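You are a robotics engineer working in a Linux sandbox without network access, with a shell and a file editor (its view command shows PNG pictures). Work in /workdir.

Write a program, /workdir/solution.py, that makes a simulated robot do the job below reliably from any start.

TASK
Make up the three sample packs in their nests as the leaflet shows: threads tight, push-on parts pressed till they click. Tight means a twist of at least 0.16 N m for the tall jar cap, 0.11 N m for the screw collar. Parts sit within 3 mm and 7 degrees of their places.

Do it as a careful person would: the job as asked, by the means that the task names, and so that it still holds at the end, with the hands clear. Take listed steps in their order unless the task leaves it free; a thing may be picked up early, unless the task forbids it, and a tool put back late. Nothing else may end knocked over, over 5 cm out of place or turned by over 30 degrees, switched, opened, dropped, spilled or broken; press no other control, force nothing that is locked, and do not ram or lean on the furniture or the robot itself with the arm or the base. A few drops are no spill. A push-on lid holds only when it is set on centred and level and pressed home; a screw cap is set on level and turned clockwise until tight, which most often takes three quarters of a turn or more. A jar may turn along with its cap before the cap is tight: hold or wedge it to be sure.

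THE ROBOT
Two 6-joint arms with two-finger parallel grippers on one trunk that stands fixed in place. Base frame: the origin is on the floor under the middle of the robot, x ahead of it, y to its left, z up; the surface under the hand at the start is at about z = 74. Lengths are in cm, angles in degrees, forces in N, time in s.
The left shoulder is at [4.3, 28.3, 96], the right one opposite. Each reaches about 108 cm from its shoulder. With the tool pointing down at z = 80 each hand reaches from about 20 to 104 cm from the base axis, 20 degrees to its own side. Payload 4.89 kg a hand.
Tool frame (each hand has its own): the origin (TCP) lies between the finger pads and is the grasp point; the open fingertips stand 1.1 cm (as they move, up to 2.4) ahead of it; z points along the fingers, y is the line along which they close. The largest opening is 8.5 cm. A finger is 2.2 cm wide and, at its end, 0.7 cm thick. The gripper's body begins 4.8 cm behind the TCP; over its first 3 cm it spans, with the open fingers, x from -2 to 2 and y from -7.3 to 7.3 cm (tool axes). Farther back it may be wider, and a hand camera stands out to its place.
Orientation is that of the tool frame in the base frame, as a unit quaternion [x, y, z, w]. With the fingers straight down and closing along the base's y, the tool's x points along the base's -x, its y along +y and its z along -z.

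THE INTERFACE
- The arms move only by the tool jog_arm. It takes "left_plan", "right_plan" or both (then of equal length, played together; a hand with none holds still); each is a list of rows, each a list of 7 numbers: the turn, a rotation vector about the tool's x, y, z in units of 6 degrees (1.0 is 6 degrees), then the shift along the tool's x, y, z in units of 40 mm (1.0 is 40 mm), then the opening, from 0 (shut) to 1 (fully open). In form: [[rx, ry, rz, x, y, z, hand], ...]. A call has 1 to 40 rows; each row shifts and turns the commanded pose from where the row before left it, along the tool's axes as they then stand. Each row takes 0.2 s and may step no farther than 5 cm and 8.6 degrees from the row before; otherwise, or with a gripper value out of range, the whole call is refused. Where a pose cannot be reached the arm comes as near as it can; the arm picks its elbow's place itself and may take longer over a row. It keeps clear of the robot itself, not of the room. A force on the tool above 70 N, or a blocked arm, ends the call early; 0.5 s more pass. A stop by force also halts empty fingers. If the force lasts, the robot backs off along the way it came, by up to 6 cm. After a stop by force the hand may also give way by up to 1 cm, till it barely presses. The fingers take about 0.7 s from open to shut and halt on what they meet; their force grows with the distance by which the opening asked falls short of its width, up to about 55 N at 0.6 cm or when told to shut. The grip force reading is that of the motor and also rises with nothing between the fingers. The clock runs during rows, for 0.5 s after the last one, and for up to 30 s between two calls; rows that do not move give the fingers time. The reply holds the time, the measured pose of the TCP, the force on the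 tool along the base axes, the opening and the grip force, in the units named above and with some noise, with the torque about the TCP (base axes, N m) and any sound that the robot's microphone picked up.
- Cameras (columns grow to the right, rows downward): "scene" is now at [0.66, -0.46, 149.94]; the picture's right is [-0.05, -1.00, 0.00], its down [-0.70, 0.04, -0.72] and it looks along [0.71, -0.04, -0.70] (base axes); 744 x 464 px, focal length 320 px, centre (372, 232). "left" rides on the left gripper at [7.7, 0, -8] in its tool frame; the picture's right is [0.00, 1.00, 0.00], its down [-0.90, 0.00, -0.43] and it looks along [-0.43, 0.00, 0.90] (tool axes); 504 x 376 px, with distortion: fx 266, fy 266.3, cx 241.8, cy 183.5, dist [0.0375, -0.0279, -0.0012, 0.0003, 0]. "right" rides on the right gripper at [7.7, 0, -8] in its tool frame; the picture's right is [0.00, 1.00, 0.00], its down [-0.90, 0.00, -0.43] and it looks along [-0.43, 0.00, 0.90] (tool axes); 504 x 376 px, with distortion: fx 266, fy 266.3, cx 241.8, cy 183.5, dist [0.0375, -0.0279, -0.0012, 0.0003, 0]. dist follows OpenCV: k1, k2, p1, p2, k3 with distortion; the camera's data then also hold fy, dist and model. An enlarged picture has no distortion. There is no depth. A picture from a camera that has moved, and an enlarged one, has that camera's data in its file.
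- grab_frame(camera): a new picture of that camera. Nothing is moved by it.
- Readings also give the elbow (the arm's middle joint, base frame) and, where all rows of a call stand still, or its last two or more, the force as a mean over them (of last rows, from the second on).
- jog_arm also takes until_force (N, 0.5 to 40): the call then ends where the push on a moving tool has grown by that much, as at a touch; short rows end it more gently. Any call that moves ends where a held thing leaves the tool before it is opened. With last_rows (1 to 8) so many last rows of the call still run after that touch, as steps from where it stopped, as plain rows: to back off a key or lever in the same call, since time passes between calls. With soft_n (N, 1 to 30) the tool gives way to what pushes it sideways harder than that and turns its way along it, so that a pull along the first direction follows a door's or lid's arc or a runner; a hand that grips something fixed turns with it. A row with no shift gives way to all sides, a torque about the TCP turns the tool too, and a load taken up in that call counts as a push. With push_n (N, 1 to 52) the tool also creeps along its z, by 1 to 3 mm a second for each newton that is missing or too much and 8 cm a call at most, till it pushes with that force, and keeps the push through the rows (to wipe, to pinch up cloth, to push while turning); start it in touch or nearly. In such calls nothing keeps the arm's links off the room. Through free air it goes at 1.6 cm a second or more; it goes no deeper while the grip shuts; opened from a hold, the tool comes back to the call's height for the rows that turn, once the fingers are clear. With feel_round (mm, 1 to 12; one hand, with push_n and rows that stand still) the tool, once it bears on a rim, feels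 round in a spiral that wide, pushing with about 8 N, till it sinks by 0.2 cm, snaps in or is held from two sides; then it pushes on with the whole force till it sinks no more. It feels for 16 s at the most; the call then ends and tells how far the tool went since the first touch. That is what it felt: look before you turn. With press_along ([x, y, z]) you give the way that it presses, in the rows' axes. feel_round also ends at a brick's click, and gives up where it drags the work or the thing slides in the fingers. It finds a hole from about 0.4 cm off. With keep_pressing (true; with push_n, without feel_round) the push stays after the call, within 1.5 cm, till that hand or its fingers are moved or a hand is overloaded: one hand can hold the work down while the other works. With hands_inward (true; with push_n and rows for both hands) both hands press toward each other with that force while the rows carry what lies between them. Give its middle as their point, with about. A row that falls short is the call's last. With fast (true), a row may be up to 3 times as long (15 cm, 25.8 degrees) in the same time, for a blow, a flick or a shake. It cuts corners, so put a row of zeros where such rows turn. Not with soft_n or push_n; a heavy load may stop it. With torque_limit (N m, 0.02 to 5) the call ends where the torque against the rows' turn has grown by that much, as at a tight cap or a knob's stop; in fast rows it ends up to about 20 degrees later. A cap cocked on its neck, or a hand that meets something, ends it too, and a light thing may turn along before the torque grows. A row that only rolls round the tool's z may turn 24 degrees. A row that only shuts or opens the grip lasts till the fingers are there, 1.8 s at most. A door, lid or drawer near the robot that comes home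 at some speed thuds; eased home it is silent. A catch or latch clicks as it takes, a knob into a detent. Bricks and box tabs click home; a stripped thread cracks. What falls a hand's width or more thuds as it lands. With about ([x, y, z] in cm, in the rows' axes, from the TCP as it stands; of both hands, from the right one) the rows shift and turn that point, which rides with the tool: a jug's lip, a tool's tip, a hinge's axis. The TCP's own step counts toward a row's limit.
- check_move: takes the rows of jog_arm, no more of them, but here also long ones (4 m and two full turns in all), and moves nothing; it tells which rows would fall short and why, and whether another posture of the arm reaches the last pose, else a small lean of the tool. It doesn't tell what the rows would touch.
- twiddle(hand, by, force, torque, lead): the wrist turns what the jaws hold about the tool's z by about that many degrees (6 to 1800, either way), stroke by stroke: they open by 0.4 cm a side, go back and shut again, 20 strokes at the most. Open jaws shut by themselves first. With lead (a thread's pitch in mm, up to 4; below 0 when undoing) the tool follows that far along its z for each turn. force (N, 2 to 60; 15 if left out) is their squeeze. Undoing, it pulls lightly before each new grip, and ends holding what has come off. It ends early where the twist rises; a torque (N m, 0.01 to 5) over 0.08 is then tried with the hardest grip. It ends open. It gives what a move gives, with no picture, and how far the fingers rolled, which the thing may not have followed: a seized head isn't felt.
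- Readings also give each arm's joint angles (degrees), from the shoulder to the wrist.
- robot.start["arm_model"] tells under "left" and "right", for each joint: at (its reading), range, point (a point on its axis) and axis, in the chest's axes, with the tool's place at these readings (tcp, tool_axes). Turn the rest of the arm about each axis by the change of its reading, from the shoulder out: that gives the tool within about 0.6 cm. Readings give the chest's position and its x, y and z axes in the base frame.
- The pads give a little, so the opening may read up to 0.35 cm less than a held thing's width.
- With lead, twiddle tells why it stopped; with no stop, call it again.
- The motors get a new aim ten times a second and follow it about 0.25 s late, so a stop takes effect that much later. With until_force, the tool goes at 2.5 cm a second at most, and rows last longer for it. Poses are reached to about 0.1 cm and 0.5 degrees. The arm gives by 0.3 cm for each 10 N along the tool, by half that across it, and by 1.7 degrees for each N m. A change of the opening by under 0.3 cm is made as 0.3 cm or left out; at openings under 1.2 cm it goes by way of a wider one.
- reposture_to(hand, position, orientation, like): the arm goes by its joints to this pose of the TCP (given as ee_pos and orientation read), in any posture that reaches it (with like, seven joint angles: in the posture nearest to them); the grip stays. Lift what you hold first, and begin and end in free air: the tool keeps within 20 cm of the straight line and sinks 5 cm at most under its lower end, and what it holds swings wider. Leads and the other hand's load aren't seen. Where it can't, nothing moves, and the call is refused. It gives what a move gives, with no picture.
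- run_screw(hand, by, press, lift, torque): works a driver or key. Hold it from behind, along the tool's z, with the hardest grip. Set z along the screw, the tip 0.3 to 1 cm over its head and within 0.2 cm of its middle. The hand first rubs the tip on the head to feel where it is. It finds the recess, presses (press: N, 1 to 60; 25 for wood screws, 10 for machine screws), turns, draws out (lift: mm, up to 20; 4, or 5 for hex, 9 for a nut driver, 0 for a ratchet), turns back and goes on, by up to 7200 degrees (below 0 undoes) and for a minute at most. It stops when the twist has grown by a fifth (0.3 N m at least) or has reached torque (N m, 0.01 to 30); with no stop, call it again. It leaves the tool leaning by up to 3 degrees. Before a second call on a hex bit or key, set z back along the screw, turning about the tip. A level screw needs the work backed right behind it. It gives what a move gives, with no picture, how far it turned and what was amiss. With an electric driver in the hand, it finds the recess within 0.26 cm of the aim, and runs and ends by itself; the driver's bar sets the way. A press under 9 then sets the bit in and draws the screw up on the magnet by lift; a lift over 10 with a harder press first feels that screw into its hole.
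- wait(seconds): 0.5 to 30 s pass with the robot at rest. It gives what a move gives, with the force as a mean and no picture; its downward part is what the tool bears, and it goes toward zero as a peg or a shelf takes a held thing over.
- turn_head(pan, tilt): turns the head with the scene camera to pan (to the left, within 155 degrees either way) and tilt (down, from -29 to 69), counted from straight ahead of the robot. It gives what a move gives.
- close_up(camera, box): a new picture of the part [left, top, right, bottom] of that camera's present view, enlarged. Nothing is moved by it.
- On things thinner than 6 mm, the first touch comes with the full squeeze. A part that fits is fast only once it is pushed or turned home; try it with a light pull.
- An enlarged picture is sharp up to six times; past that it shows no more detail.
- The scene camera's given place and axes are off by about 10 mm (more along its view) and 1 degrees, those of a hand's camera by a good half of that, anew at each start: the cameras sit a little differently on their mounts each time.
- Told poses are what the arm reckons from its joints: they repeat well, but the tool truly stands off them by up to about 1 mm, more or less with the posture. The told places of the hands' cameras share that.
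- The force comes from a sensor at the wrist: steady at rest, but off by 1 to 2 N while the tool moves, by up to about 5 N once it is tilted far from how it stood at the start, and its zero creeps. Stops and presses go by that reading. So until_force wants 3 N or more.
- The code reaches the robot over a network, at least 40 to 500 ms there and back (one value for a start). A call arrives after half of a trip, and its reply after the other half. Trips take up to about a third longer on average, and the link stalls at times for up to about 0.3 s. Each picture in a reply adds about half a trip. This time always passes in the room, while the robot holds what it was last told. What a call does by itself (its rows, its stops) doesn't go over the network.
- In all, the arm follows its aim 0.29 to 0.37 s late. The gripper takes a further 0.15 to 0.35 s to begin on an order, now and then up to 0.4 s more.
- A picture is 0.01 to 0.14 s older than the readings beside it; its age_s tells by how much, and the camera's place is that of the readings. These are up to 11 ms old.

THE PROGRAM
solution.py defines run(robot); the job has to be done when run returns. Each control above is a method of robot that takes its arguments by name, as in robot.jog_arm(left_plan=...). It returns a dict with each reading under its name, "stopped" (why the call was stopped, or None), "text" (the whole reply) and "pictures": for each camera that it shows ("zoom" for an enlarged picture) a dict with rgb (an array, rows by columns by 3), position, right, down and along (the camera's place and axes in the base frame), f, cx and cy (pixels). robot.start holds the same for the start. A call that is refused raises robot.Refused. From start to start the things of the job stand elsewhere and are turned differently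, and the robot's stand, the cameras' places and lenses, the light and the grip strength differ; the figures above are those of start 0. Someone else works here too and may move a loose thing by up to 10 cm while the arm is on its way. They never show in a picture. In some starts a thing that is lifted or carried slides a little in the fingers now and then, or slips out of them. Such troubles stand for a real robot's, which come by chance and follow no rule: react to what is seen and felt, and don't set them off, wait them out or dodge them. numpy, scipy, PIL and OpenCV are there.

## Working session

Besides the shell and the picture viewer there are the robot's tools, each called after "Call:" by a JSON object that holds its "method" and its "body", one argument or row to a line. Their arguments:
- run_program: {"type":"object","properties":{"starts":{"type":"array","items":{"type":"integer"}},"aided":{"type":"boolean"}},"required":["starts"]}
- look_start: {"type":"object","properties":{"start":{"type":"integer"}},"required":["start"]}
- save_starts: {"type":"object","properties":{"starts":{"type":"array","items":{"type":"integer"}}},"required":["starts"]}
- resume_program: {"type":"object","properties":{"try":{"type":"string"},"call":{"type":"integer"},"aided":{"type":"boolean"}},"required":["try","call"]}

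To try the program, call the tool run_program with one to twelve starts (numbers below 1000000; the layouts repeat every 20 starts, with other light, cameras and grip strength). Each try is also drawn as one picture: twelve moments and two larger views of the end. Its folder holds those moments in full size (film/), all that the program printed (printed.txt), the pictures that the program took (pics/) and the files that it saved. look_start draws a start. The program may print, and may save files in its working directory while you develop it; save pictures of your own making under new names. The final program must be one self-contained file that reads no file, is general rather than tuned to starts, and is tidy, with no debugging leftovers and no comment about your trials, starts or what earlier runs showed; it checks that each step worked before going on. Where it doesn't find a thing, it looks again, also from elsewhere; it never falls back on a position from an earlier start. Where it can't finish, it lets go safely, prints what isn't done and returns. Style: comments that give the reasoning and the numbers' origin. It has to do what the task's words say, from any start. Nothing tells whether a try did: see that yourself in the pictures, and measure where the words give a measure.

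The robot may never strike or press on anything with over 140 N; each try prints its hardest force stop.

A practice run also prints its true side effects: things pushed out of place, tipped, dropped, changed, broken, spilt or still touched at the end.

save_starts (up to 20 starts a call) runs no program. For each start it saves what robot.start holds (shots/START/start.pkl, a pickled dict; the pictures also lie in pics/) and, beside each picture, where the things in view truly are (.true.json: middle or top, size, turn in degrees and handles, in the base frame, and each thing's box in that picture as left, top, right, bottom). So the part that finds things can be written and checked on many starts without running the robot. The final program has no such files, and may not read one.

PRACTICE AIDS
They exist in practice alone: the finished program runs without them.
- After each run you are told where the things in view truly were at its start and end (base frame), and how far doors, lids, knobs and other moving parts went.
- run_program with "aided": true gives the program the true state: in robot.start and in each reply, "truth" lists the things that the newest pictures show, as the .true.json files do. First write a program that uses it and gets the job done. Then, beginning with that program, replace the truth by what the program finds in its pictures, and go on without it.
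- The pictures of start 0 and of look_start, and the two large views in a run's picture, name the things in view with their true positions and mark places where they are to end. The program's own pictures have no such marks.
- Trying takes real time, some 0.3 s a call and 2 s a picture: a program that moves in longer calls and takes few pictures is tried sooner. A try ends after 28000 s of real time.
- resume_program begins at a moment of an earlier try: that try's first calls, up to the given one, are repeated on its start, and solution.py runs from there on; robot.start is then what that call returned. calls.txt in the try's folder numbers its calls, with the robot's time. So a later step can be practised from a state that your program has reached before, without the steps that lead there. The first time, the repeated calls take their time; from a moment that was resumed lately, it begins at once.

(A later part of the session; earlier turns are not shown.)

```bash
cd /workdir; sed -n 1420,1940p solution.py | head -c 29500
```

```text
            raise Trouble(f"the {arm.side} camera does not make out the fixture")
        seen = [view.sees(apply(frame, points)) for view, frame in zip(views, poses)]
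        sights = [(view, points[s], tangents[s], camera(view)) for view, s in zip(views, seen)]
        values, share = fit_edges(sights, values, spread, [4, 3, 2, 2])
        if share < 0.5:
            raise Trouble(f"the views of the {arm.side} camera do not agree")
        arm.mount, fixture.frame = arm.mount @ nudge(values[:6]), placed(values)

    def look_round(self, spot, part):
        """Looks down on the mat round a spot, wide enough for a part moved by 10 cm."""
        arm = self.arms_for(spot)[0]
        if not any(self.aim(arm, spot, [0, 30, -30, 60, -60], angle, [26, 30, 22]) for angle in (20, 40, 55)):
            return False
        view = arm.look(spot, 16)
        sought = self.bench.stand if self.bench.hung(part) else part
        if part not in self.bench.observe([view], sought):
            return False
        if part.upset and sought is part:
            return self.study(arm, part)
        part.frame, share = self.remeasure(view, part, part.frame, 0.2, 8)
        # An empty stand's own edges bear out up to 0.7 of the pump's.
        return share > (0.55 if sought is part else 0.77)

    def study(self, arm, part):
        """Settles how a fallen part lies, from close views down on it and onto both its ends."""
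        views, middle = [], apply(part.frame, part.shape.middle)
        along = wrap(yaw(part.frame) + 90, 180) if 45 < tilt(part.frame) < 135 else 70
        for turn, angle in ((0, 5), (along, 40), (wrap(along + 180), 40)):
            if self.aim(arm, middle, turn + np.array([0, 20, -20, 40, -40, 60, -60]), angle, [20, 23, 26]):
                view = arm.look(middle, part.shape.size + 2)
                views.append(view if self.bench.over_fixture(middle) else self.bench.mask(view, part))
                if len(views) == 1:
                    part.frame = views[0].match(part, part.frame, 4)[0]
                    middle = apply(part.frame, part.shape.middle)
        return bool(views) and self.bench.observe_fallen(views, part)

    def look_at_seat(self, part):
        """Measures a part that was let go on or over its pack; False if it is not there."""
        seat = self.bench.seat(part)
        nearer, turned = self.arms_for(seat[:3, 3])[0], spin(z=yaw(inverse(seat) @ part.frame))
        # The barrel's wall dims the piston too much; that is looked at down the bore.
        angle, distances = (0, [20, 22, 24]) if part.shape is PISTON else (38, [17, 19, 22, 25])
        for arm, turns in ((self.active or nearer, [0, 15, -15]), (nearer, [50, -50, 30, -30])):
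            if not self.aim(arm, apply(seat, part.shape.middle), yaw(seat) + np.array(turns), angle, distances):
                continue
            frames = [seat @ turned @ shift(z=height) for height in (0, part.short, part.entry)]
            view = arm.look([apply(frame, part.shape.points) for frame in frames], 0.7)
            if part.shape is SPOUT:
                # It can turn in the fingers, and its round body fits at any turn; the silhouette finds the nose.
                nose = max(range(0, 360, 5), key=lambda a: view.match(part, frames[0] @ spin(z=a), 1.0)[1])
                frames = [frame @ spin(z=nose) for frame in frames]
            # The wider search is for a cocked part.
            fits = [self.remeasure(view, part, start, way, 20 * way) for way, start in product((0.1, 0.4), frames)]
            seated, *others = [(frame, share * (not part.upset or view.shows(part, frame))) for frame, share in fits]
            frame, share = max(others, key=lambda fit: fit[1])
            # Chance edges bear out up to 0.67 of a pose off the seat, and more where they show through the barrel.
            if share < max(0.75, seated[1] + (0.25 if part.shape is BARREL else 0.08)):
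                frame, share = seated
            if share > 0.6:
                front = view.label(part) if part.label else 0
                part.frame, part.front_known = frame @ spin(z=front or 0), front is not None
                return True
        return False

    def remeasure(self, view, part, frame, way, turn):
        """A part's pose from its edges, given about how far off and turned `frame` may be."""
        bench, lying = self.bench, tilt(frame) > 10
        spread = [way, way, 0.07, 0, 0, turn if part.period or lying else 0]
        behind = [bench.stand] if bench.hung(part) else []
        if bench.on_fixture(part):
            spread[2:5], behind = way * np.array([1.5, 15, 15]), [bench.fixture, *bench.pack(part)]
        elif lying:
            spread[2:5], behind = (0.1, 3, 3), bench.neighbours(part)
        return measure([view], part.shape, frame, spread, behind=behind)

    def confirm(self, arm, part):
        """Measures the part once more from where the hand is; returns the view if it shows the part."""
        view = arm.look(apply(part.frame, part.shape.points), 1.0)
        frame, share = self.remeasure(view, part, part.frame, 0.15, 3)
        if share < 0.5:
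            return None
        part.frame = frame
        return view

    def find(self, part):
        """Looks where the part was, then over the whole bench from the head, at its pack, and patch by patch."""
        def look_there():
            return part.frame is not None and self.look_round(apply(part.frame, part.shape.middle), part)

        def forget():
            part.frame, part.upset = None, True
            if bench.hung(part):
                bench.stand.frame = None

        bench, part.front_known = self.bench, False
        if bench.on_fixture(part):
            if self.look_at_seat(part):
                return
            part.upset = True
        if part.upset and part.frame is not None:
            below = shift(*apply(part.frame, part.shape.middle)[:2], TABLE)
            if part is bench.dip_pump and bench.stand.frame is not None and apart(below, bench.stand.frame) < 3:
                # It may have dropped back into its stand.
                bench.stand.shape, part.frame = FULL_STAND, bench.stand.frame @ HUNG
                if look_there():
                    part.upset = False
                    return
                bench.stand.shape = STAND
            part.frame = below
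        if look_there():
            return
        forget()
        self.park()
        self.read_scene(self.scene_views())
        if look_there():
            return
        part.frame = bench.seat(part) @ shift(z=part.entry)
        if not bench.hung(part) and self.study(self.arms_for(part.frame[:3, 3])[0], part):
            return
        for y, x in product((12, 38, -12, -38), (45, 66, 87)):
            forget()
            if self.look_round(np.array([x, y, TABLE]), part):
                return
        forget()
        raise Trouble(f"the {part.name} is nowhere to be seen")

    def find_front(self, arm, part):
        """Looks at a container from side after side until its label shows, and turns its frame to it."""
        def look_from(side):
            target = apply(part.frame, (0, 0, np.mean(part.label[:2])))
            turns = yaw(part.frame) + side + np.array([0, 15, -15, 30, -30])
            view = self.aim(arm, target, turns, 38, [17, 19, 22, 25]) and self.confirm(arm, part)
            if view:
                return view.label(part)
            unseen.append(side)
            return None

        part.frame, unseen = part.frame @ spin(z=-90 * round(yaw(part.frame) / 90)), []
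        for side in (0, 90, -90, 180):
            front = look_from(side)
            if front is not None:
                # Seen at a slant, a label that bends round a part shows only one of its ends.
                closer = look_from(front) if abs(wrap(front - side)) > 50 and not part.period else None
                front = front if closer is None else closer
                break
        else:
            # It is taken to be on a side that the arm could not get round to; the nest will show.
            front = unseen[-1] if unseen else 0
        part.frame, part.front_known = part.frame @ spin(z=front), True

    # ----- taking and setting down

    def plan(self, part):
        """Prefers a grip that also seats the part; else finds a stop on the mat that brings it nearer to that."""
        bench, arms = self.bench, self.arms_for(part.frame[:3, 3])
        middle = apply(part.frame, part.shape.middle)
        under = bench.at(grow(bench.heights([part]), 1 / bench.CELL), middle)
        part.floor = np.clip(under, TABLE, middle[2])
        seats = [bench.seat(part) @ spin(z=turn) for turn in range(0, 1 if part.label or part.period else 360, 15)]
        stops = [(part.righting_grips, range(0, 360, 30)), (part.shifting_grips, (-30, 0, 30))]
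        # Righting takes a hand that leans low, so a part that lies in a tight place is first taken out of it.
        if 45 < tilt(part.frame) < 135 and bench.at(bench.room(part), middle) < 7:
            stops.reverse()
        for find_grips, turns in [(part.seating_grips, ()), *stops]:
            grips = find_grips()
            for arm in arms if grips else ():
                spots = bench.free_spots(part, [arm, self.arms_for(seats[0][:3, 3])[0]], 2)
                places = [shift(*spot) @ spin(z=turn) for spot in spots for turn in turns] or seats
                plan = self.best_plan(part, arm, grips, places, final=not turns)
                if plan:
                    return plan
        return None

    def best_plan(self, part, arm, grips, places, final):
        def slant(frames):
            return np.array([180 - tilt(frame) for frame in frames])

        # What bears the part is no obstacle: the grip is chosen to clear that.
        bench, pack = self.bench, self.bench.pack(part)
        support = [bench.stand] if bench.hung(part) else pack if apart(part.frame, bench.seat(part)) < 2 else []
        picks, widths = np.array([part.frame @ grip.tool for grip in grips]), np.array([grip.width for grip in grips])
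        # 0.8 cm of play on each side, or half that where the part stands close to others.
        for play in (1.6, 0.8):
            openings = np.minimum(widths + play, OPEN)
            costs, joints = bench.crowding(arm, picks, openings, [part, *support], lift=4.0)
            costs += (slant(picks) / 25 + 8 * abs(picks[:, 2, 1]) + [grip.cost for grip in grips]
                      + abs(joints - arm.joints)[:, 5] / 300)
            pairs = [(i, place @ grips[i].lie) for i in np.argsort(costs)[:30] if costs[i] < np.inf for place in places]
            if not pairs:
                continue
            chosen = [i for i, _ in pairs]
            puts = [shift(z=part.short * final) @ goal @ grips[i].tool for i, goal in pairs]
            lift = part.entry - part.short + 2 if final else 4.0
            totals, ends = bench.crowding(arm, puts, np.minimum(widths[chosen] + 1, OPEN), [part, *pack * final], lift)
            totals += costs[chosen] + slant(puts) / 25 + abs(ends - joints[chosen])[:, 5] / 200
            # The camera sees most from the robot's side, and the arm has most room there.
            totals += abs(ends[:, 5]) / 300
            if totals.min() < np.inf:
                i, goal = pairs[totals.argmin()]
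                return Plan(arm, grips[i].tool, widths[i], openings[i], goal, final)
        return None

    def take(self, arm, part, plan):
        """Measures the part once more from just above, then lowers the fingers round it and shuts them."""
        def over(height):
            return shift(z=height) @ part.frame @ plan.grip

        top = apply(part.frame, part.shape.points)[:, 2].max()
        clear = top + 1.0 - apply(over(0), hand_points(plan.opening))[:, 2].min()
        self.travel(arm, over(clear), plan.opening)
        if not self.confirm(arm, part):
            raise Trouble(f"the {part.name} is not where it was")
        arm.move([over(clear - 0.5)], step=1.0)
        if arm.follow([over(0)], step=0.45, until_force=8) and arm.miss(over(0)) > 0.3:
            part.upset = True
            raise Trouble(f"the fingers met something beside the {part.name}")
        arm.trim(over(0))
        # Shutting pushes the part to the middle between the pads.
        hold = inverse(arm.frame) @ part.frame
        hold[1, 3] -= (hold @ plan.grip)[1, 3]
        arm.jaws(0)
        # The pads give: the opening reads up to 0.35 cm under the width.
        if not -0.45 < arm.read("finger_gap") - plan.width < 0.25:
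            part.upset = True
            raise Trouble(f"the fingers did not shut on the {part.name}")
        arm.load, arm.hold, arm.width, self.bench.held = part, hold, arm.read("finger_gap"), part
        if self.bench.hung(part):
            self.bench.stand.shape = STAND

    def check_hold(self, arm, view):
        """Measures the part in the fingers; it may have slid along them or swung between them."""
        part, tool = arm.load, arm.frame
        turn = 1.0 if part.period else 0
        slid, share = measure([view], part.shape, tool @ arm.hold, [0.06, 0.03, 0.25, 0, 0.3, turn], tool)
        swung, better = measure([view], part.shape, tool @ arm.hold, [0.2, 0.03, 0.4, 0, 7, turn], tool)
        # A small part shows its tilt only to some 2 degrees, so a swing has to fit clearly better.
        if better > share + 0.15:
            slid, share = swung, better
        # A true fit bears out some 0.7 of the edges or more, a false one under 0.5.
        if share > 0.55:
            arm.hold = inverse(tool) @ slid
        return share > 0.55

    def release(self, arm):
        """Opens just enough to come free, and draws the fingers up past the part's top."""
        part = arm.load
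        part.frame, arm.load, self.bench.held = arm.frame @ arm.hold, None, None
        gap = float(arm.read("finger_gap"))
        heights = apply(part.frame, part.shape.points)[:, 2] - apply(arm.frame, hand_points(gap))[:, 2].min()
        across = abs(apply(arm.hold, part.shape.points)[heights > 0.4, 1])
        arm.jaws(max(2 * across.max(initial=0) + 0.7, gap + 1.0))
        arm.move([shift(z=max(heights.max(), 0) + 1.0) @ arm.frame], step=1.5)

    def set_down(self, arm, goal):
        part = arm.load
        self.travel(arm, shift(z=2) @ goal @ inverse(arm.hold))
        self.check_hold(arm, arm.look(apply(arm.frame @ arm.hold, part.shape.points), 1.0))
        arm.move([shift(z=1.2) @ goal @ inverse(arm.hold)], step=1.0)
        self.lower(arm)
        part.upset = tilt(goal) > 5

    def lower(self, arm):
        """Lowers the load, or else the fingertips, until they touch, and lets go."""
        way = apply(arm.frame, hand_points(arm.width))[:, 2].min() - TABLE
        arm.follow([shift(z=-way) @ arm.frame], step=0.25, until_force=4)
        self.release(arm)

    # ----- fitting

    def line_up(self, arm, goal):
        """Measures the held part and its seat in one picture, so that the arm's own errors cancel."""
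        part, bench = arm.load, self.bench
        mouth = apply(goal, (0, 0, part.entry))
        rim = mouth + 2.5 * np.array([(1, 1, 0), (1, -1, 0), (-1, 1, 0), (-1, -1, 0), (0, 0, -1.2)])
        view = arm.look(np.vstack([apply(arm.frame @ arm.hold, part.shape.points), rim]), 0.7)
        if not self.check_hold(arm, view):
            raise Trouble(f"the {part.name} has shifted too far in the fingers")
        part.frame = arm.frame @ arm.hold
        below = Group([bench.fixture] if part.label else bench.pack(part), mouth)
        moved, share = measure([view], below, np.eye(4), [0.08, 0.08, 0.03, 0, 0, 0], behind=[part])
        if share < 0.4:
            raise Trouble(f"the seat for the {part.name} is not as it should be")
        return shift(*(bench.seat(part) - goal)[:3, 3] + moved[:3, 3] * [1, 1, 0]) @ goal

    def insert(self, arm, goal):
        """Lowers the part until it meets resistance; True if that is where it should be."""
        part = arm.load

        def tool(height):
            return shift(z=height) @ goal @ inverse(arm.hold)

        def left():
            return (arm.frame @ arm.hold)[2, 3] - goal[2, 3] - part.short

        arm.move([tool(part.entry + 0.5)], step=1.0)
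        arm.trim(tool(part.entry + 0.5))
        # A chamfer that guides the part adds some newtons of drag, so a stop is tried again harder.
        for force in (5, 12):
            arm.follow([tool(part.short - 0.35)], step=0.25, until_force=force)
            if left() < 0.33 or arm.clicked:
                return True
        arm.rest(3, push_n=10, feel_round=3)
        arm.follow([shift(z=-max(left(), 0) - 0.3) @ arm.frame], step=0.25, until_force=8)
        return left() < 0.33

    def press(self, arm):
        """Pushes, harder each time, until the part clicks; push fits take up to 45 N. Returns the last force."""
        felt = 0.0
        for force in (20, 35, 50):
            if not arm.clicked:
                arm.rest(8, push_n=force)
                felt = arm.read("force")[2]
        # The push leaves the arm's aim 0.5 mm deeper for each newton; most of that is taken back.
        arm.jog([[0, 0, 0, 0, 0, -0.042 * felt / 4]])
        return felt

    def touch(self, arm, part):
        """Sets the shut fingertips down on the middle of a part; returns the pose that they came from."""
        x, y, _ = apply(part.frame, part.shape.middle)
        top = shift(x, y, apply(part.frame, part.shape.points)[:, 2].max() + 0.8 + tip(0))
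        frames = [top @ spin(z=turn) @ DOWN for turn in (0, 30, -30, 60, -60, 90, -90)]
        costs = self.bench.crowding(arm, frames, 0, [part, *self.bench.pack(part)], lift=1.0)[0]
        if costs.min() == np.inf:
            raise Trouble(f"the hand cannot get at the {part.name}")
        above = frames[costs.argmin()]
        self.travel(arm, above, 0)
        arm.trim(above)
        arm.follow([shift(z=-1.6) @ above], step=0.25, until_force=4)
        return above

    def press_top(self, arm, part):
        """Presses a part home with the fingertips, where it slid in the grip or was let go early."""
        arm.clicked = False
        above = self.touch(arm, part)
        # What bears the whole 50 N without a sound had gone home before.
        part.home = self.press(arm) > 45 or arm.clicked
        arm.move([above], step=1.0)

    def drag(self, arm, part):
        """Draws a part that no grip can take 4 cm into the open; the pads hold better than the mat."""
        outline, room = apply(part.frame, part.shape.points), np.minimum(self.bench.room(part), 4)
        above, part.upset = self.touch(arm, part), True
        ways = [apply(spin(z=turn), (4, 0, 0)) for turn in range(0, 360, 15)]
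        gains = [self.bench.at(room, np.vstack([outline + way / 2, outline + way])).mean() for way in ways]
        # The hand has to get up and away again from where it ends.
        way = ways[np.argmax(gains * arm.solve([shift(*way[:2], 6) @ above for way in ways])[1])]
        arm.follow([shift(*way) @ arm.frame], step=0.3, push_n=3)
        part.frame = shift(*way) @ part.frame
        arm.move([shift(*way) @ above], step=0.5)

    def roll_range(self, arm, lowest):
        """How far the hand can roll back and ahead from a pose over a pack, in degrees clockwise."""
        part, rolls = arm.load, np.arange(-340, 341, 10)
        frames = [lowest @ spin(z=roll) for roll in rolls]
        costs = self.bench.crowding(arm, frames, part.width + 1.0, self.bench.pack(part))[0]
        last = arm.joints[5] - arm.axes[5, 2] * rolls
        blocked = (costs == np.inf) | (last < arm.limits[5, 0]) | (last > arm.limits[5, 1])
        return (max(rolls[blocked & (rolls < 0)], default=-350) + 10,
                min(rolls[blocked & (rolls > 0)], default=350) - 10)

    def screw(self, arm, goal):
        """Turns the held cap clockwise, stroke by stroke, until the wrist feels it tight.

        Each stroke begins with a new, upright grip. The pocket keeps the square container from turning along.
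        """
        part, grip = arm.load, arm.load.grip(0)
        lowest = shift(*(arm.frame @ arm.hold)[:2, 3], goal[2, 3]) @ spin(z=yaw(arm.frame @ DOWN)) @ grip
        back, ahead = self.roll_range(arm, lowest)
        roll, turned, drags = 0, 0, []
        # The threads take some two turns; one that takes four has not caught.
        while turned < 1440 and ahead - back > 20:
            arm.load = None
            arm.jaws(part.width + 1.0)
            # A running thread drags with 0.03 N m over what the sensor reads with the fingers open.
            drags.append(arm.read("wrist_torque")[2] + 0.03)
            count = int((roll - back) / 23) + 1
            arm.jog([[0, 0, (back - roll) / count / 6, 0, 0, 0]] * count + [[0] * 6])
            arm.trim(shift(z=part.short / 2) @ lowest @ spin(z=back))
            arm.jaws(0)
            arm.load, arm.hold, roll, step = part, inverse(grip), back, 3
            while roll + step <= ahead:
                arm.jog([[0, 0, step / 6, 0, 0, 0], [0] * 6], push_n=5)
                roll, turned, twist = roll + step, turned + step, arm.read("wrist_torque")[2]
                rise = twist - np.median(drags)
                # With the drag, this is half as much again as the task asks, and short of the thread's end.
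                if rise > 1.3 * part.twist:
                    return True
                # The twist rises over the last 30 degrees, so steps of 20 feel it before the hard stop.
                step = 20 if rise < 0.035 else 3
                drags += [twist] * (step == 20)
        return False

    def assemble(self, arm, goal):
        """Brings the held part to its seat, fits it and lets go."""
        part, arm.clicked = arm.load, False
        if not self.bench.caught(part):
            part.home = False
            if self.bench.on_fixture(part) and not part.label:
                # A cocked part can wedge on its pack and lift it along, so it is set straight first.
                straight = shift(z=self.bench.off_seat(part)[1]) @ goal @ inverse(arm.hold)
                arm.follow([straight], step=0.5, until_force=10)
            for _ in range(3):
                self.travel(arm, shift(z=part.entry + 1.3) @ goal @ inverse(arm.hold))
                goal = self.line_up(arm, goal)
                if self.insert(arm, goal):
                    break
            else:
                raise Trouble(f"the {part.name} does not go onto its seat")
        elif part.period or part.label:
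            arm.trim(arm.frame @ spin(z=yaw(inverse(goal) @ part.frame)))
        if part.twist:
            part.home = self.screw(arm, goal)
        elif part.clicks and not part.home:
            self.press(arm)
            part.home = arm.clicked
        self.release(arm)

    def let_go(self):
        """After a mishap: sets down what is still held, and opens the fingers."""
        arm = self.active
        if arm is None:
            return
        part, gap = arm.load, float(arm.read("finger_gap"))
        if part and gap < 0.3:
            # It is looked for under the place where it left the fingers.
            part.frame, part.upset, arm.load, self.bench.held = arm.frame @ arm.hold, True, None, None
        elif part:
            if gap < arm.width - 0.4:
                # It was caught again by a thinner place, and may hang as low as from its very top.
                top = apply(arm.hold, part.shape.points)[:, 2].min()
                arm.hold, arm.width = shift(z=tip(gap) - top) @ arm.hold, gap
            lie = part.lying(pose((arm.frame @ arm.hold)[:3, :3]))
            try:
                self.set_down(arm, shift(*self.bench.free_spots(part, [arm], 1)[0]) @ lie)
            except Trouble:
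                arm.width = 0.0
                self.lower(arm)
            part.upset = True
        elif arm.opening == 0 and gap > 0.3:
            arm.jaws(gap + 1.5)

    def fit(self, part):
        """Looks at the part and does what is left to do for it, until a look shows it in its place."""
        bench, troubles = self.bench, []
        # An upturned part in a tight place takes five rounds; the same trouble four times over will not mend.
        for _ in range(16):
            try:
                self.let_go()
                self.find(part)
                arm = self.arms_for(part.frame[:3, 3])[0]
                if part.label and not part.front_known and tilt(part.frame) < 15:
                    self.find_front(arm, part)
                if bench.sits(part):
                    part.frame, part.fitted = bench.seat(part), True
                    return
                if part.clicks and bench.caught(part) and not part.home:
                    self.press_top(arm, part)
                    continue
                plan = self.plan(part)
                if plan is None:
                    self.drag(arm, part)
                    continue
                self.take(plan.arm, part, plan)
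                (self.assemble if plan.final else self.set_down)(plan.arm, plan.goal)
            except (Trouble, self.robot.Refused) as trouble:
                print(f"trying again: {trouble}")
                troubles.append(str(trouble))
                if troubles.count(str(trouble)) == 4:
                    return

    def check_barrel(self):
        """The round barrel alone can turn in its pocket while it is worked on.

        So its label is read again at the end, and the finished pack is turned back by its overcap.
        """
        barrel, overcap = (part for part in self.bench.parts if part.shape in (BARREL, OVERCAP))
        for _ in range(4):
            if not (overcap.fitted and self.look_at_seat(barrel)):
                return
            turn = yaw(inverse(self.bench.seat(barrel)) @ barrel.frame)
            barrel.fitted = abs(turn) < 4
            plan = None if barrel.fitted else self.plan(overcap)
            if plan is None:
                return
            self.take(plan.arm, overcap, plan)
            plan.arm.trim(plan.arm.frame @ spin(z=turn))
            self.release(plan.arm)

    def work(self):
        """Fits the parts in the leaflet's order; a pack that lacks a part gets none of its later ones."""
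        self.survey()
        parts = self.bench.parts
        # What fails in the first round may succeed in the second, once the bench is emptier.
        for _, (i, part) in product(range(2), enumerate(parts)):
            if not part.fitted and all(other.fitted for other in parts[:i] if other.nest == part.nest):
                self.fit(part)
        self.check_barrel()

    def withdraw(self):
        """Lets go of whatever is held and takes the hands clear."""
        for _ in range(3):
            try:
                self.let_go()
                self.park()
                return
            except (Trouble, self.robot.Refused) as trouble:
                print(f"trying again: {trouble}")
                self.active.follow([shift(z=4) @ self.active.frame], step=1.0)


def run(robot):
    job = Job(robot)
    try:
        job.work()
    except (Trouble, robot.Refused) as trouble:
        print(f"stopped: {trouble}")
    finally:
        job.withdraw()
        missing = [part.name for part in job.bench.parts if not part.fitted]
        print("not done: " + ", ".join(missing) if missing else "all three packs are made up")
```

```bash
cd /workdir/runs/051_start901151; cat printed.txt; ls pics | grep png | sed -n 1,70p | tr '\n' ' '; echo; sed -n 55,110p calls.txt | cut -c1-170
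```

```text
trying again: the square bottle has shifted too far in the fingers
all three packs are made up
000_left.png 000_right.png 000_scene.png 005_scene.png 006_zoom.png 007_zoom.png 008_zoom.png 009_zoom.png 010_zoom.png 011_zoom.png 014_zoom.png 016_zoom.png 019_zoom.png 022_zoom.png 024_zoom.png 027_zoom.png 031_zoom.png 034_zoom.png 036_zoom.png 039_zoom.png 041_zoom.png 044_zoom.png 047_zoom.png 049_zoom.png 052_zoom.png 055_zoom.png 057_zoom.png 064_zoom.png 073_zoom.png 076_zoom.png 078_zoom.png 081_zoom.png 083_zoom.png 087_zoom.png 093_zoom.png 097_zoom.png 106_zoom.png 108_zoom.png 111_zoom.png 113_zoom.png 116_zoom.png 119_zoom.png 128_zoom.png 137_zoom.png 141_zoom.png 143_zoom.png 145_zoom.png 148_zoom.png 150_zoom.png 159_zoom.png 165_zoom.png 168_zoom.png 170_zoom.png 179_zoom.png 186_zoom.png 189_zoom.png 191_zoom.png 197_zoom.png 207_zoom.png 209_zoom.png 212_zoom.png 217_zoom.png 225_zoom.png 229_zoom.png 231_zoom.png 238_zoom.png 244_zoom.png 248_zoom.png 250_zoom.png 258_zoom.png 
55 123.5 s jog_arm
56 125.3 s jog_arm
57 128.3 s jog_arm
58 128.4 s close_up
59 133.3 s jog_arm
60 133.5 s close_up
61 137.3 s jog_arm
62 137.5 s close_up
63 142.4 s jog_arm
64 142.6 s close_up
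65 149.8 s jog_arm
66 150.0 s close_up
67 151.8 s jog_arm
68 154.9 s jog_arm
69 155.0 s close_up
70 156.6 s jog_arm
71 159.2 s jog_arm
72 161.5 s jog_arm
73 166.4 s jog_arm
74 166.6 s close_up
75 169.8 s jog_arm
76 171.3 s jog_arm
77 171.4 s close_up
78 173.0 s jog_arm
79 174.5 s jog_arm
80 175.7 s jog_arm
81 177.1 s jog_arm
82 179.1 s jog_arm
83 180.6 s jog_arm
84 183.8 s jog_arm
85 184.0 s close_up
86 187.2 s jog_arm
87 187.3 s close_up
88 191.9 s jog_arm
89 192.0 s close_up
90 199.4 s jog_arm
91 199.5 s close_up
92 218.3 s jog_arm
93 218.5 s close_up
94 220.3 s jog_arm
95 223.3 s jog_arm
96 223.5 s close_up
97 225.1 s jog_arm
98 227.7 s jog_arm
99 228.9 s jog_arm
100 230.1 s jog_arm
101 231.3 s jog_arm
102 233.6 s jog_arm
103 236.8 s jog_arm
104 237.0 s close_up
105 238.7 s jog_arm
106 240.6 s jog_arm
107 242.8 s jog_arm
108 244.6 s jog_arm
109 246.6 s jog_arm
110 248.1 s jog_arm
```

Call:
{"method": "run_program", "body": {
  "starts": [910212,910333,910454,910575,910696,910717,910838,910959,911060,911183,911307,911429]
}}

```text
start 910212: the program ran to its end; ended at 751 s after 403 calls; force stops 0; side effects: none; picture: runs/052_start910212/film.png
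truly, at the start (base frame, cm): square jar middle [48.3, 21.8, 76.3], turned 14.0 degrees; refill pod middle [70.9, 19.3, 76.2], turned -34.0 degrees; sealing disc middle [74.0, 7.0, 75.0], turned 177.0 degrees; square bottle middle [57.8, -39.2, 78.0], turned -100.0 degrees; dip tube pump middle [75.6, -28.0, 79.2], turned -119.0 degrees; airless barrel middle [51.6, -27.5, 77.9], turned 84.0 degrees; follower piston middle [45.0, -30.2, 74.8], turned -137.0 degrees; tall jar cap middle [77.7, 30.3, 75.5], turned 36.0 degrees; screw collar middle [68.0, -23.4, 74.9], turned -42.0 degrees; spout head middle [43.1, -9.1, 75.0], turned -156.0 degrees; airless pump middle [54.9, -13.4, 75.8], turned 37.0 degrees; airless actuator middle [51.7, 13.5, 74.8], turned 123.0 degrees; blue overcap middle [60.2, 43.6, 75.5], turned -21.0 degrees; dip tube stand middle [75.6, -28.0, 77.6], turned -119.0 degrees; leaflet middle [88.5, -0.6, 87.3], turned -93.0 degrees
truly, at the end (base frame, cm): square jar middle [63.5, 9.6, 77.7], turned -92.0 degrees; refill pod middle [63.5, 9.6, 78.2], turned -51.0 degrees; sealing disc middle [63.5, 9.6, 80.8], turned 175.0 degrees; square bottle middle [63.5, 1.0, 79.4], turned -92.0 degrees; dip tube pump middle [63.6, 1.0, 81.4], turned -96.0 degrees; airless barrel middle [63.5, -7.6, 79.3], turned -90.0 degrees; tall jar cap middle [63.5, 9.6, 80.7], turned -168.0 degrees; screw collar middle [63.5, 1.0, 83.0], turned -8.0 degrees; spout head middle [62.7, 1.0, 86.0], turned -90.0 degrees; airless pump middle [63.5, -7.6, 84.1], turned 52.0 degrees; airless actuator middle [63.5, -7.6, 85.9], turned 109.0 degrees; blue overcap middle [63.5, -7.6, 85.8], turned -57.0 degrees
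trying again: the refill pod is not where it was
all three packs are made up

start 910333: the program ran to its end; ended at 878 s after 428 calls; force stops 0; side effects: none; picture: runs/052_start910333/film.png
truly, at the start (base frame, cm): square jar middle [68.1, 4.8, 76.3], turned -2.0 degrees; refill pod middle [83.8, 24.2, 76.2], turned -125.0 degrees; sealing disc middle [65.5, 27.8, 75.0], turned 164.0 degrees; square bottle middle [99.7, -38.4, 78.0], turned -97.0 degrees; dip tube pump middle [75.4, -21.5, 79.2], turned -96.0 degrees; airless barrel middle [70.7, -40.5, 77.9], turned -89.0 degrees; follower piston middle [85.7, -35.3, 74.8], turned 19.0 degrees; tall jar cap middle [61.4, 41.9, 75.5], turned -159.0 degrees; screw collar middle [68.2, -8.7, 74.9], turned -177.0 degrees; spout head middle [87.4, -11.3, 75.0], turned -172.0 degrees; airless pump middle [68.3, -28.9, 75.8], turned 91.0 degrees; airless actuator middle [58.2, 17.5, 74.8], turned -29.0 degrees; blue overcap middle [75.9, 33.0, 75.5], turned 153.0 degrees; dip tube stand middle [75.4, -21.5, 77.6], turned -96.0 degrees
truly, at the end (base frame, cm): square jar middle [78.5, 9.6, 77.7], turned -92.0 degrees; refill pod middle [78.5, 9.6, 78.2], turned -141.0 degrees; sealing disc middle [78.5, 9.6, 80.8], turned 147.0 degrees; square bottle middle [78.5, 1.0, 79.4], turned -91.0 degrees; dip tube pump middle [78.5, 1.0, 81.4], turned -83.0 degrees; airless barrel middle [78.5, -7.6, 79.3], turned -93.0 degrees; tall jar cap middle [78.5, 9.6, 80.7], turned -1.0 degrees; screw collar middle [78.5, 1.0, 83.0], turned -157.0 degrees; spout head middle [77.7, 1.0, 86.0], turned -89.0 degrees; airless pump middle [78.5, -7.6, 84.1], turned 105.0 degrees; airless actuator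 middle [78.5, -7.6, 85.9], turned -46.0 degrees; blue overcap middle [78.5, -7.6, 85.8], turned 120.0 degrees
trying again: the square jar is not where it was
all three packs are made up

start 910454: the program ran to its end; ended at 794 s after 397 calls; force stops 0; side effects: none; picture: runs/052_start910454/film.png
truly, at the start (base frame, cm): square jar middle [47.1, -2.4, 76.3], turned -100.0 degrees; refill pod middle [69.6, 25.6, 76.2], turned -18.0 degrees; sealing disc middle [49.4, 18.6, 75.0], turned 39.0 degrees; square bottle middle [71.8, -11.4, 78.0], turned 82.0 degrees; dip tube pump middle [76.4, -39.9, 79.2], turned -55.0 degrees; airless barrel middle [53.3, -20.8, 77.9], turned 59.0 degrees; follower piston middle [49.8, -11.6, 74.8], turned -99.0 degrees; tall jar cap middle [61.9, 21.1, 75.5], turned 179.0 degrees; screw collar middle [88.7, -44.3, 74.9], turned -88.0 degrees; spout head middle [64.5, -27.9, 75.0], turned 155.0 degrees; airless pump middle [59.0, -31.8, 75.8], turned -2.0 degrees; airless actuator middle [52.9, 5.2, 74.8], turned 67.0 degrees; blue overcap middle [87.3, 27.0, 75.5], turned 23.0 degrees; dip tube stand middle [76.4, -39.9, 77.6], turned -55.0 degrees; leaflet middle [93.2, -11.9, 87.3], turned -94.0 degrees; faults bin middle [94.0, 46.0, 77.7], turned -87.0 degrees
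truly, at the end (base frame, cm): square jar middle [63.5, -0.4, 77.7], turned -92.0 degrees; refill pod middle [63.5, -0.4, 78.2], turned -47.0 degrees; square bottle middle [63.5, -9.0, 79.4], turned -92.0 degrees; dip tube pump middle [63.5, -9.0, 81.4], turned -27.0 degrees; airless barrel middle [63.5, -17.6, 79.3], turned -90.0 degrees; tall jar cap middle [63.5, -0.4, 80.7], turned -22.0 degrees; screw collar middle [63.5, -9.0, 83.0], turned -54.0 degrees; spout head middle [62.6, -9.0, 86.0], turned -89.0 degrees; airless pump middle [63.5, -17.6, 84.1], turned 13.0 degrees; airless actuator middle [63.5, -17.6, 85.9], turned 53.0 degrees; blue overcap middle [63.5, -17.6, 85.8], turned -7.0 degrees
all three packs are made up

start 910575: the program ran to its end; ended at 938 s after 436 calls; force stops 0; side effects: none; picture: runs/052_start910575/film.png
truly, at the start (base frame, cm): square jar middle [75.8, 25.1, 76.3], turned 48.0 degrees; refill pod middle [86.0, 37.7, 76.2], turned -176.0 degrees; sealing disc middle [57.5, 6.8, 75.0], turned 28.0 degrees; square bottle middle [76.1, -32.8, 78.0], turned 119.0 degrees; dip tube pump middle [82.2, -42.6, 79.2], turned -96.0 degrees; airless barrel middle [53.2, -44.6, 77.9], turned 115.0 degrees; follower piston middle [94.4, -41.7, 74.8], turned 78.0 degrees; tall jar cap middle [59.0, 19.8, 75.5], turned -78.0 degrees; screw collar middle [70.7, -48.3, 74.9], turned -13.0 degrees; spout head middle [49.1, -20.7, 75.0], turned -9.0 degrees; airless pump middle [66.9, -40.3, 75.8], turned -155.0 degrees; airless actuator middle [75.1, 13.6, 74.8], turned 100.0 degrees; blue overcap middle [63.4, -0.3, 75.5], turned 134.0 degrees; dip tube stand middle [82.2, -42.6, 77.6], turned -96.0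 degrees; leaflet middle [97.5, -3.7, 87.3], turned -72.0 degrees
truly, at the end (base frame, cm): square jar middle [73.5, -0.4, 77.7], turned -92.0 degrees; refill pod middle [73.5, -0.4, 78.2], turned 153.0 degrees; sealing disc middle [73.5, -0.4, 80.7], turned 31.0 degrees; square bottle middle [73.5, -9.0, 79.4], turned -92.0 degrees; airless barrel middle [73.5, -17.6, 79.3], turned -91.0 degrees; follower piston middle [73.5, -17.6, 76.6], turned 95.0 degrees; tall jar cap middle [73.5, -0.4, 80.7], turned 93.0 degrees; screw collar middle [73.5, -9.0, 83.0], turned 23.0 degrees; spout head middle [72.7, -9.0, 86.0], turned -89.0 degrees; airless pump middle [73.5, -17.6, 84.1], turned -141.0 degrees; airless actuator middle [73.5, -17.6, 85.9], turned 70.0 degrees; blue overcap middle [73.5, -17.6, 85.8], turned 121.0 degrees
trying again: the square bottle has slipped
trying again: the blue overcap is not where it was
all three packs are made up

start 910696: the program ran to its end; ended at 769 s after 404 calls; force stops 0; side effects: none; picture: runs/052_start910696/film.png
truly, at the start (base frame, cm): square jar middle [63.1, -3.9, 76.3], turned 18.0 degrees; refill pod middle [90.9, 19.8, 76.2], turned 122.0 degrees; sealing disc middle [55.5, 17.3, 75.0], turned -51.0 degrees; square bottle middle [66.5, -42.9, 78.0], turned 96.0 degrees; dip tube pump middle [79.9, -23.6, 79.2], turned -106.0 degrees; airless barrel middle [84.0, -8.6, 77.9], turned 163.0 degrees; follower piston middle [80.0, -30.6, 74.8], turned -59.0 degrees; tall jar cap middle [64.8, 29.9, 75.5], turned -176.0 degrees; screw collar middle [63.5, -27.0, 74.9], turned 174.0 degrees; spout head middle [60.0, -11.4, 75.0], turned -162.0 degrees; airless pump middle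 [62.8, -17.1, 75.8], turned 164.0 degrees; airless actuator middle [97.0, 35.8, 74.8], turned 97.0 degrees; blue overcap middle [76.9, 21.4, 75.5], turned -27.0 degrees; dip tube stand middle [79.9, -23.6, 77.6], turned -106.0 degrees
truly, at the end (base frame, cm): square jar middle [73.5, 9.6, 77.7], turned -91.0 degrees; refill pod middle [73.5, 9.6, 78.2], turned 121.0 degrees; sealing disc middle [73.5, 9.5, 80.8], turned -68.0 degrees; square bottle middle [73.5, 1.0, 79.4], turned -92.0 degrees; dip tube pump middle [73.5, 1.0, 81.4], turned -97.0 degrees; airless barrel middle [73.5, -7.6, 79.3], turned -87.0 degrees; follower piston middle [73.6, -7.7, 76.6], turned -34.0 degrees; tall jar cap middle [73.5, 9.6, 80.7], turned -5.0 degrees; screw collar middle [73.5, 1.0, 83.0], turned -164.0 degrees; spout head middle [72.7, 1.0, 86.0], turned -89.0 degrees; airless pump middle [73.5, -7.6, 84.1], turned 180.0 degrees; airless actuator middle [73.5, -7.6, 85.9], turned 71.0 degrees; blue overcap middle [73.5, -7.6, 85.8], turned -57.0 degrees
trying again: the sealing disc is not where it was
all three packs are made up

start 910717: the program ran to its end; ended at 796 s after 392 calls; force stops 0; side effects: none; picture: runs/052_start910717/film.png
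truly, at the start (base frame, cm): square jar middle [56.1, 35.8, 76.3], turned 42.0 degrees; refill pod middle [78.1, -5.1, 76.2], turned -91.0 degrees; sealing disc middle [77.6, 24.8, 75.0], turned -73.0 degrees; square bottle middle [47.9, -10.7, 78.0], turned -67.0 degrees; dip tube pump middle [65.4, -33.4, 79.2], turned -121.0 degrees; airless barrel middle [55.5, -50.9, 77.9], turned 31.0 degrees; follower piston middle [57.6, -32.6, 74.8], turned 122.0 degrees; tall jar cap middle [67.2, 22.2, 75.5], turned 157.0 degrees; screw collar middle [60.6, -14.9, 74.9], turned 179.0 degrees; spout head middle [77.8, -14.0, 75.0], turned -86.0 degrees; airless pump middle [87.2, -35.6, 75.8], turned 44.0 degrees; airless actuator middle [43.7, 14.3, 74.8], turned -80.0 degrees; blue overcap middle [84.1, 32.3, 75.5], turned 157.0 degrees; dip tube stand middle [65.4, -33.4, 77.6], turned -121.0 degrees
truly, at the end (base frame, cm): square jar middle [68.5, 9.6, 77.7], turned -92.0 degrees; refill pod middle [68.5, 9.6, 78.2], turned -78.0 degrees; sealing disc middle [68.5, 9.6, 80.8], turned -90.0 degrees; square bottle middle [68.5, 1.0, 79.4], turned -91.0 degrees; dip tube pump middle [68.5, 1.0, 81.4], turned -92.0 degrees; airless barrel middle [68.5, -7.6, 79.3], turned -92.0 degrees; tall jar cap middle [68.5, 9.6, 80.7], turned -29.0 degrees; screw collar middle [68.5, 1.0, 83.0], turned -175.0 degrees; spout head middle [67.7, 1.0, 86.0], turned -89.0 degrees; airless pump middle [68.5, -7.6, 84.1], turned 59.0 degrees; blue overcap middle [68.5, -7.6, 85.8], turned 126.0 degrees
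trying again: the screw collar is not where it was
all three packs are made up

start 910838: the program ran to its end; ended at 824 s after 419 calls; force stops 0; side effects: none; picture: runs/052_start910838/film.png
truly, at the start (base frame, cm): square jar middle [59.2, 31.4, 76.3], turned 128.0 degrees; refill pod middle [83.9, 3.3, 76.2], turned 152.0 degrees; sealing disc middle [80.2, 27.6, 75.0], turned 136.0 degrees; square bottle middle [48.4, -18.1, 78.0], turned 124.0 degrees; dip tube pump middle [75.1, -25.9, 79.2], turned -116.0 degrees; airless barrel middle [84.5, -7.6, 77.9], turned 63.0 degrees; follower piston middle [61.1, -24.8, 74.8], turned 66.0 degrees; tall jar cap middle [56.9, 14.5, 75.5], turned 12.0 degrees; screw collar middle [86.5, -46.1, 74.9], turned -143.0 degrees; spout head middle [62.2, -33.4, 75.0], turned 165.0 degrees; airless pump middle [93.2, -30.0, 75.8], turned 162.0 degrees; airless actuator middle [87.1, 14.6, 74.8], turned 163.0 degrees; blue overcap middle [87.9, 25.1, 75.5], turned -79.0 degrees; dip tube stand middle [75.1, -25.9, 77.6], turned -116.0 degrees; leaflet middle [101.0, -2.7, 87.3], turned -88.0 degrees
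truly, at the end (base frame, cm): square jar middle [73.5, 4.6, 77.7], turned -92.0 degrees; refill pod middle [73.5, 4.6, 78.2], turned 154.0 degrees; sealing disc middle [73.5, 4.6, 80.7], turned 127.0 degrees; square bottle middle [73.5, -4.0, 79.4], turned -92.0 degrees; airless barrel middle [73.5, -12.7, 79.3], turned -90.0 degrees; follower piston middle [73.5, -12.6, 76.6], turned 79.0 degrees; tall jar cap middle [73.5, 4.6, 80.7], turned -174.0 degrees; screw collar middle [73.5, -4.0, 83.0], turned -107.0 degrees; spout head middle [72.6, -4.0, 86.0], turned -89.0 degrees; airless pump middle [73.5, -12.7, 84.1], turned 178.0 degrees; airless actuator middle [73.5, -12.7, 85.9], turned 133.0 degrees; blue overcap middle [73.5, -12.7, 85.8], turned -109.0 degrees
all three packs are made up

start 910959: the program ran to its end; ended at 803 s after 404 calls; force stops 0; side effects: none; picture: runs/052_start910959/film.png
truly, at the start (base frame, cm): square jar middle [80.8, 7.1, 76.3], turned -132.0 degrees; refill pod middle [55.1, 43.3, 76.2], turned -115.0 degrees; sealing disc middle [81.7, 50.0, 75.0], turned -75.0 degrees; square bottle middle [72.2, -47.1, 78.0], turned 99.0 degrees; dip tube pump middle [73.4, -20.9, 79.2], turned -53.0 degrees; airless barrel middle [88.7, -34.7, 77.9], turned 150.0 degrees; follower piston middle [77.0, -28.5, 74.8], turned -117.0 degrees; tall jar cap middle [90.4, 31.1, 75.5], turned -160.0 degrees; screw collar middle [82.2, -20.4, 74.9], turned -67.0 degrees; spout head middle [61.8, -24.2, 75.0], turned 94.0 degrees; airless pump middle [58.0, -43.6, 75.8], turned -126.0 degrees; airless actuator middle [77.0, 41.7, 74.8], turned 53.0 degrees; blue overcap middle [70.7, 26.8, 75.5], turned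 53.0 degrees; dip tube stand middle [73.4, -20.9, 77.6], turned -53.0 degrees
truly, at the end (base frame, cm): square jar middle [68.5, 9.6, 77.7], turned -92.0 degrees; refill pod middle [68.5, 9.5, 78.2], turned -144.0 degrees; sealing disc middle [68.5, 9.6, 80.7], turned -107.0 degrees; square bottle middle [68.5, 1.0, 79.4], turned -92.0 degrees; dip tube pump middle [68.5, 1.0, 81.4], turned -41.0 degrees; airless barrel middle [68.5, -7.7, 79.3], turned -90.0 degrees; follower piston middle [68.5, -7.7, 76.6], turned -105.0 degrees; tall jar cap middle [68.5, 9.6, 80.7], turned -1.0 degrees; screw collar middle [68.5, 1.0, 83.0], turned -47.0 degrees; spout head middle [67.7, 1.0, 86.0], turned -90.0 degrees; airless pump middle [68.5, -7.7, 84.1], turned -96.0 degrees; airless actuator middle [68.5, -7.7, 85.9], turned 19.0 degrees; blue overcap middle [68.5, -7.7, 85.8], turned 24.0 degrees
trying again: the square jar is not where it was
all three packs are made up

start 911060: the program ran to its end; ended at 897 s after 413 calls; force stops 0; side effects: none; picture: runs/052_start911060/film.png
truly, at the start (base frame, cm): square jar middle [65.2, -4.5, 76.3], turned -47.0 degrees; refill pod middle [73.9, 32.5, 76.2], turned -28.0 degrees; sealing disc middle [97.5, 39.3, 75.0], turned -149.0 degrees; square bottle middle [94.3, -22.4, 78.0], turned 22.0 degrees; dip tube pump middle [82.9, -17.7, 79.2], turned -65.0 degrees; airless barrel middle [79.3, -39.3, 77.9], turned 155.0 degrees; follower piston middle [69.5, -13.6, 74.8], turned 4.0 degrees; tall jar cap middle [60.9, 15.8, 75.5], turned 42.0 degrees; screw collar middle [59.8, -22.8, 74.9], turned 29.0 degrees; spout head middle [86.1, -32.6, 75.0], turned 25.0 degrees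; airless pump middle [72.5, -45.2, 75.8], turned 143.0 degrees; airless actuator middle [90.5, 40.4, 74.8], turned 143.0 degrees; blue overcap middle [85.5, 32.0, 75.5], turned 84.0 degrees; dip tube stand middle [82.9, -17.7, 77.6], turned -65.0 degrees
truly, at the end (base frame, cm): square jar middle [78.5, 9.6, 77.7], turned -92.0 degrees; refill pod middle [78.5, 9.6, 78.2], turned -49.0 degrees; sealing disc middle [78.5, 9.5, 80.8], turned -166.0 degrees; square bottle middle [78.5, 1.0, 79.4], turned -92.0 degrees; dip tube pump middle [78.5, 1.0, 81.4], turned -53.0 degrees; airless barrel middle [78.5, -7.6, 79.3], turned -90.0 degrees; follower piston middle [78.5, -7.6, 76.6], turned 28.0 degrees; tall jar cap middle [78.5, 9.6, 80.7], turned -130.0 degrees; screw collar middle [78.5, 1.0, 83.0], turned 48.0 degrees; spout head middle [77.6, 1.0, 86.0], turned -89.0 degrees; airless pump middle [78.5, -7.6, 84.1], turned 173.0 degrees; airless actuator middle [78.5, -7.6, 85.9], turned 111.0 degrees; blue overcap middle [78.5, -7.6, 85.8], turned 54.0 degrees
trying again: the spout head is not where it was
all three packs are made up

start 911183: the program ran to its end; ended at 843 s after 387 calls; force stops 0; side effects: none; picture: runs/052_start911183/film.png
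truly, at the start (base frame, cm): square jar middle [87.8, 27.8, 76.3], turned 150.0 degrees; refill pod middle [53.3, -7.5, 76.2], turned 10.0 degrees; sealing disc middle [75.6, 15.4, 75.0], turned -35.0 degrees; square bottle middle [54.8, -35.7, 78.0], turned 40.0 degrees; dip tube pump middle [78.0, -39.9, 79.2], turned -51.0 degrees; airless barrel middle [87.6, -33.1, 77.9], turned 179.0 degrees; follower piston middle [87.7, -55.8, 74.8], turned -163.0 degrees; tall jar cap middle [62.6, 33.6, 75.5], turned -24.0 degrees; screw collar middle [64.5, -8.3, 74.9], turned -172.0 degrees; spout head middle [64.6, -1.9, 75.0], turned 11.0 degrees; airless pump middle [81.0, -48.5, 75.8], turned 60.0 degrees; airless actuator middle [59.4, -5.3, 74.8], turned -73.0 degrees; blue overcap middle [80.9, -12.4, 75.5], turned -177.0 degrees; dip tube stand middle [78.0, -39.9, 77.6], turned -51.0 degrees; leaflet middle [98.9, -5.0, 87.3], turned -83.0 degrees
truly, at the end (base frame, cm): square jar middle [73.5, -0.4, 77.7], turned -91.0 degrees; refill pod middle [73.5, -0.4, 78.2], turned 6.0 degrees; sealing disc middle [73.5, -0.4, 80.7], turned -47.0 degrees; square bottle middle [73.5, -9.0, 79.4], turned -92.0 degrees; airless barrel middle [73.5, -17.6, 79.3], turned -91.0 degrees; tall jar cap middle [73.5, -0.4, 80.7], turned 132.0 degrees; screw collar middle [73.5, -9.0, 83.0], turned -180.0 degrees; spout head middle [72.7, -9.0, 86.0], turned -90.0 degrees; airless pump middle [73.5, -17.6, 84.1], turned 75.0 degrees; airless actuator middle [73.5, -17.6, 85.9], turned -70.0 degrees; blue overcap middle [73.5, -17.6, 85.8], turned 167.0 degrees
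trying again: the airless actuator is not where it was
all three packs are made up

start 911307: the program ran to its end; ended at 965 s after 424 calls; force stops 0; side effects: none; picture: runs/052_start911307/film.png
truly, at the start (base frame, cm): square jar middle [54.8, -0.9, 76.3], turned 152.0 degrees; refill pod middle [73.3, 24.0, 76.2], turned 155.0 degrees; sealing disc middle [83.6, 31.3, 75.0], turned 153.0 degrees; square bottle middle [51.2, -29.0, 78.0], turned -177.0 degrees; dip tube pump middle [70.3, -20.7, 79.2], turned -70.0 degrees; airless barrel middle [94.6, -31.0, 77.9], turned 127.0 degrees; follower piston middle [84.0, -45.6, 74.8], turned 55.0 degrees; tall jar cap middle [83.4, 42.7, 75.5], turned -178.0 degrees; screw collar middle [77.6, -18.6, 74.9], turned 40.0 degrees; spout head middle [81.0, -8.5, 75.0], turned 55.0 degrees; airless pump middle [55.9, -10.2, 75.8], turned -160.0 degrees; airless actuator middle [76.6, 6.2, 74.8], turned -126.0 degrees; blue overcap middle [61.2, 34.6, 75.5], turned -69.0 degrees; dip tube stand middle [70.3, -20.7, 77.6], turned -70.0 degrees
truly, at the end (base frame, cm): square jar middle [68.5, 9.6, 77.7], turned -92.0 degrees; refill pod middle [68.5, 9.6, 78.2], turned 137.0 degrees; sealing disc middle [68.5, 9.5, 80.8], turned 136.0 degrees; square bottle middle [68.5, 1.0, 79.4], turned -92.0 degrees; dip tube pump middle [68.5, 1.0, 81.4], turned -56.0 degrees; airless barrel middle [68.5, -7.6, 79.3], turned -91.0 degrees; tall jar cap middle [68.5, 9.6, 80.7], turned -19.0 degrees; screw collar middle [68.5, 1.0, 83.0], turned 64.0 degrees; spout head middle [67.6, 1.0, 86.0], turned -90.0 degrees; airless pump middle [68.5, -7.6, 84.1], turned -162.0 degrees; airless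 actuator middle [68.5, -7.6, 85.9], turned -143.0 degrees; blue overcap middle [68.5, -7.6, 85.8], turned -100.0 degrees
all three packs are made up

start 911429: the program ran to its end; ended at 742 s after 404 calls; force stops 0; side effects: none; picture: runs/052_start911429/film.png
truly, at the start (base frame, cm): square jar middle [82.1, 14.3, 76.3], turned 175.0 degrees; refill pod middle [63.0, -3.2, 76.2], turned 64.0 degrees; sealing disc middle [66.9, 7.0, 75.0], turned 162.0 degrees; square bottle middle [59.6, -45.7, 78.0], turned 42.0 degrees; dip tube pump middle [74.7, -30.7, 79.2], turned -74.0 degrees; airless barrel middle [56.7, -33.1, 77.9], turned -139.0 degrees; follower piston middle [58.8, -24.4, 74.8], turned 44.0 degrees; tall jar cap middle [65.6, 17.0, 75.5], turned -38.0 degrees; screw collar middle [82.6, -16.5, 74.9], turned -159.0 degrees; spout head middle [89.0, -39.1, 75.0], turned -74.0 degrees; airless pump middle [63.3, -33.2, 75.8], turned 90.0 degrees; airless actuator middle [76.3, 22.1, 74.8], turned -96.0 degrees; blue overcap middle [77.1, 37.1, 75.5], turned 158.0 degrees; dip tube stand middle [74.7, -30.7, 77.6], turned -74.0 degrees
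truly, at the end (base frame, cm): square jar middle [73.5, -0.4, 77.7], turned -92.0 degrees; refill pod middle [73.5, -0.4, 78.2], turned 63.0 degrees; sealing disc middle [73.5, -0.5, 80.7], turned 161.0 degrees; square bottle middle [73.5, -9.0, 79.4], turned -92.0 degrees; airless barrel middle [73.5, -17.6, 79.3], turned -88.0 degrees; follower piston middle [73.5, -17.6, 76.6], turned 48.0 degrees; tall jar cap middle [73.5, -0.4, 80.7], turned 136.0 degrees; screw collar middle [73.5, -9.0, 83.0], turned -139.0 degrees; spout head middle [72.6, -9.0, 86.0], turned -89.0 degrees; airless pump middle [73.5, -17.6, 84.1], turned 106.0 degrees; airless actuator middle [73.5, -17.6, 85.9], turned -125.0 degrees; blue overcap middle [73.5, -17.6, 85.8], turned 114.0 degrees
all three packs are made up
```

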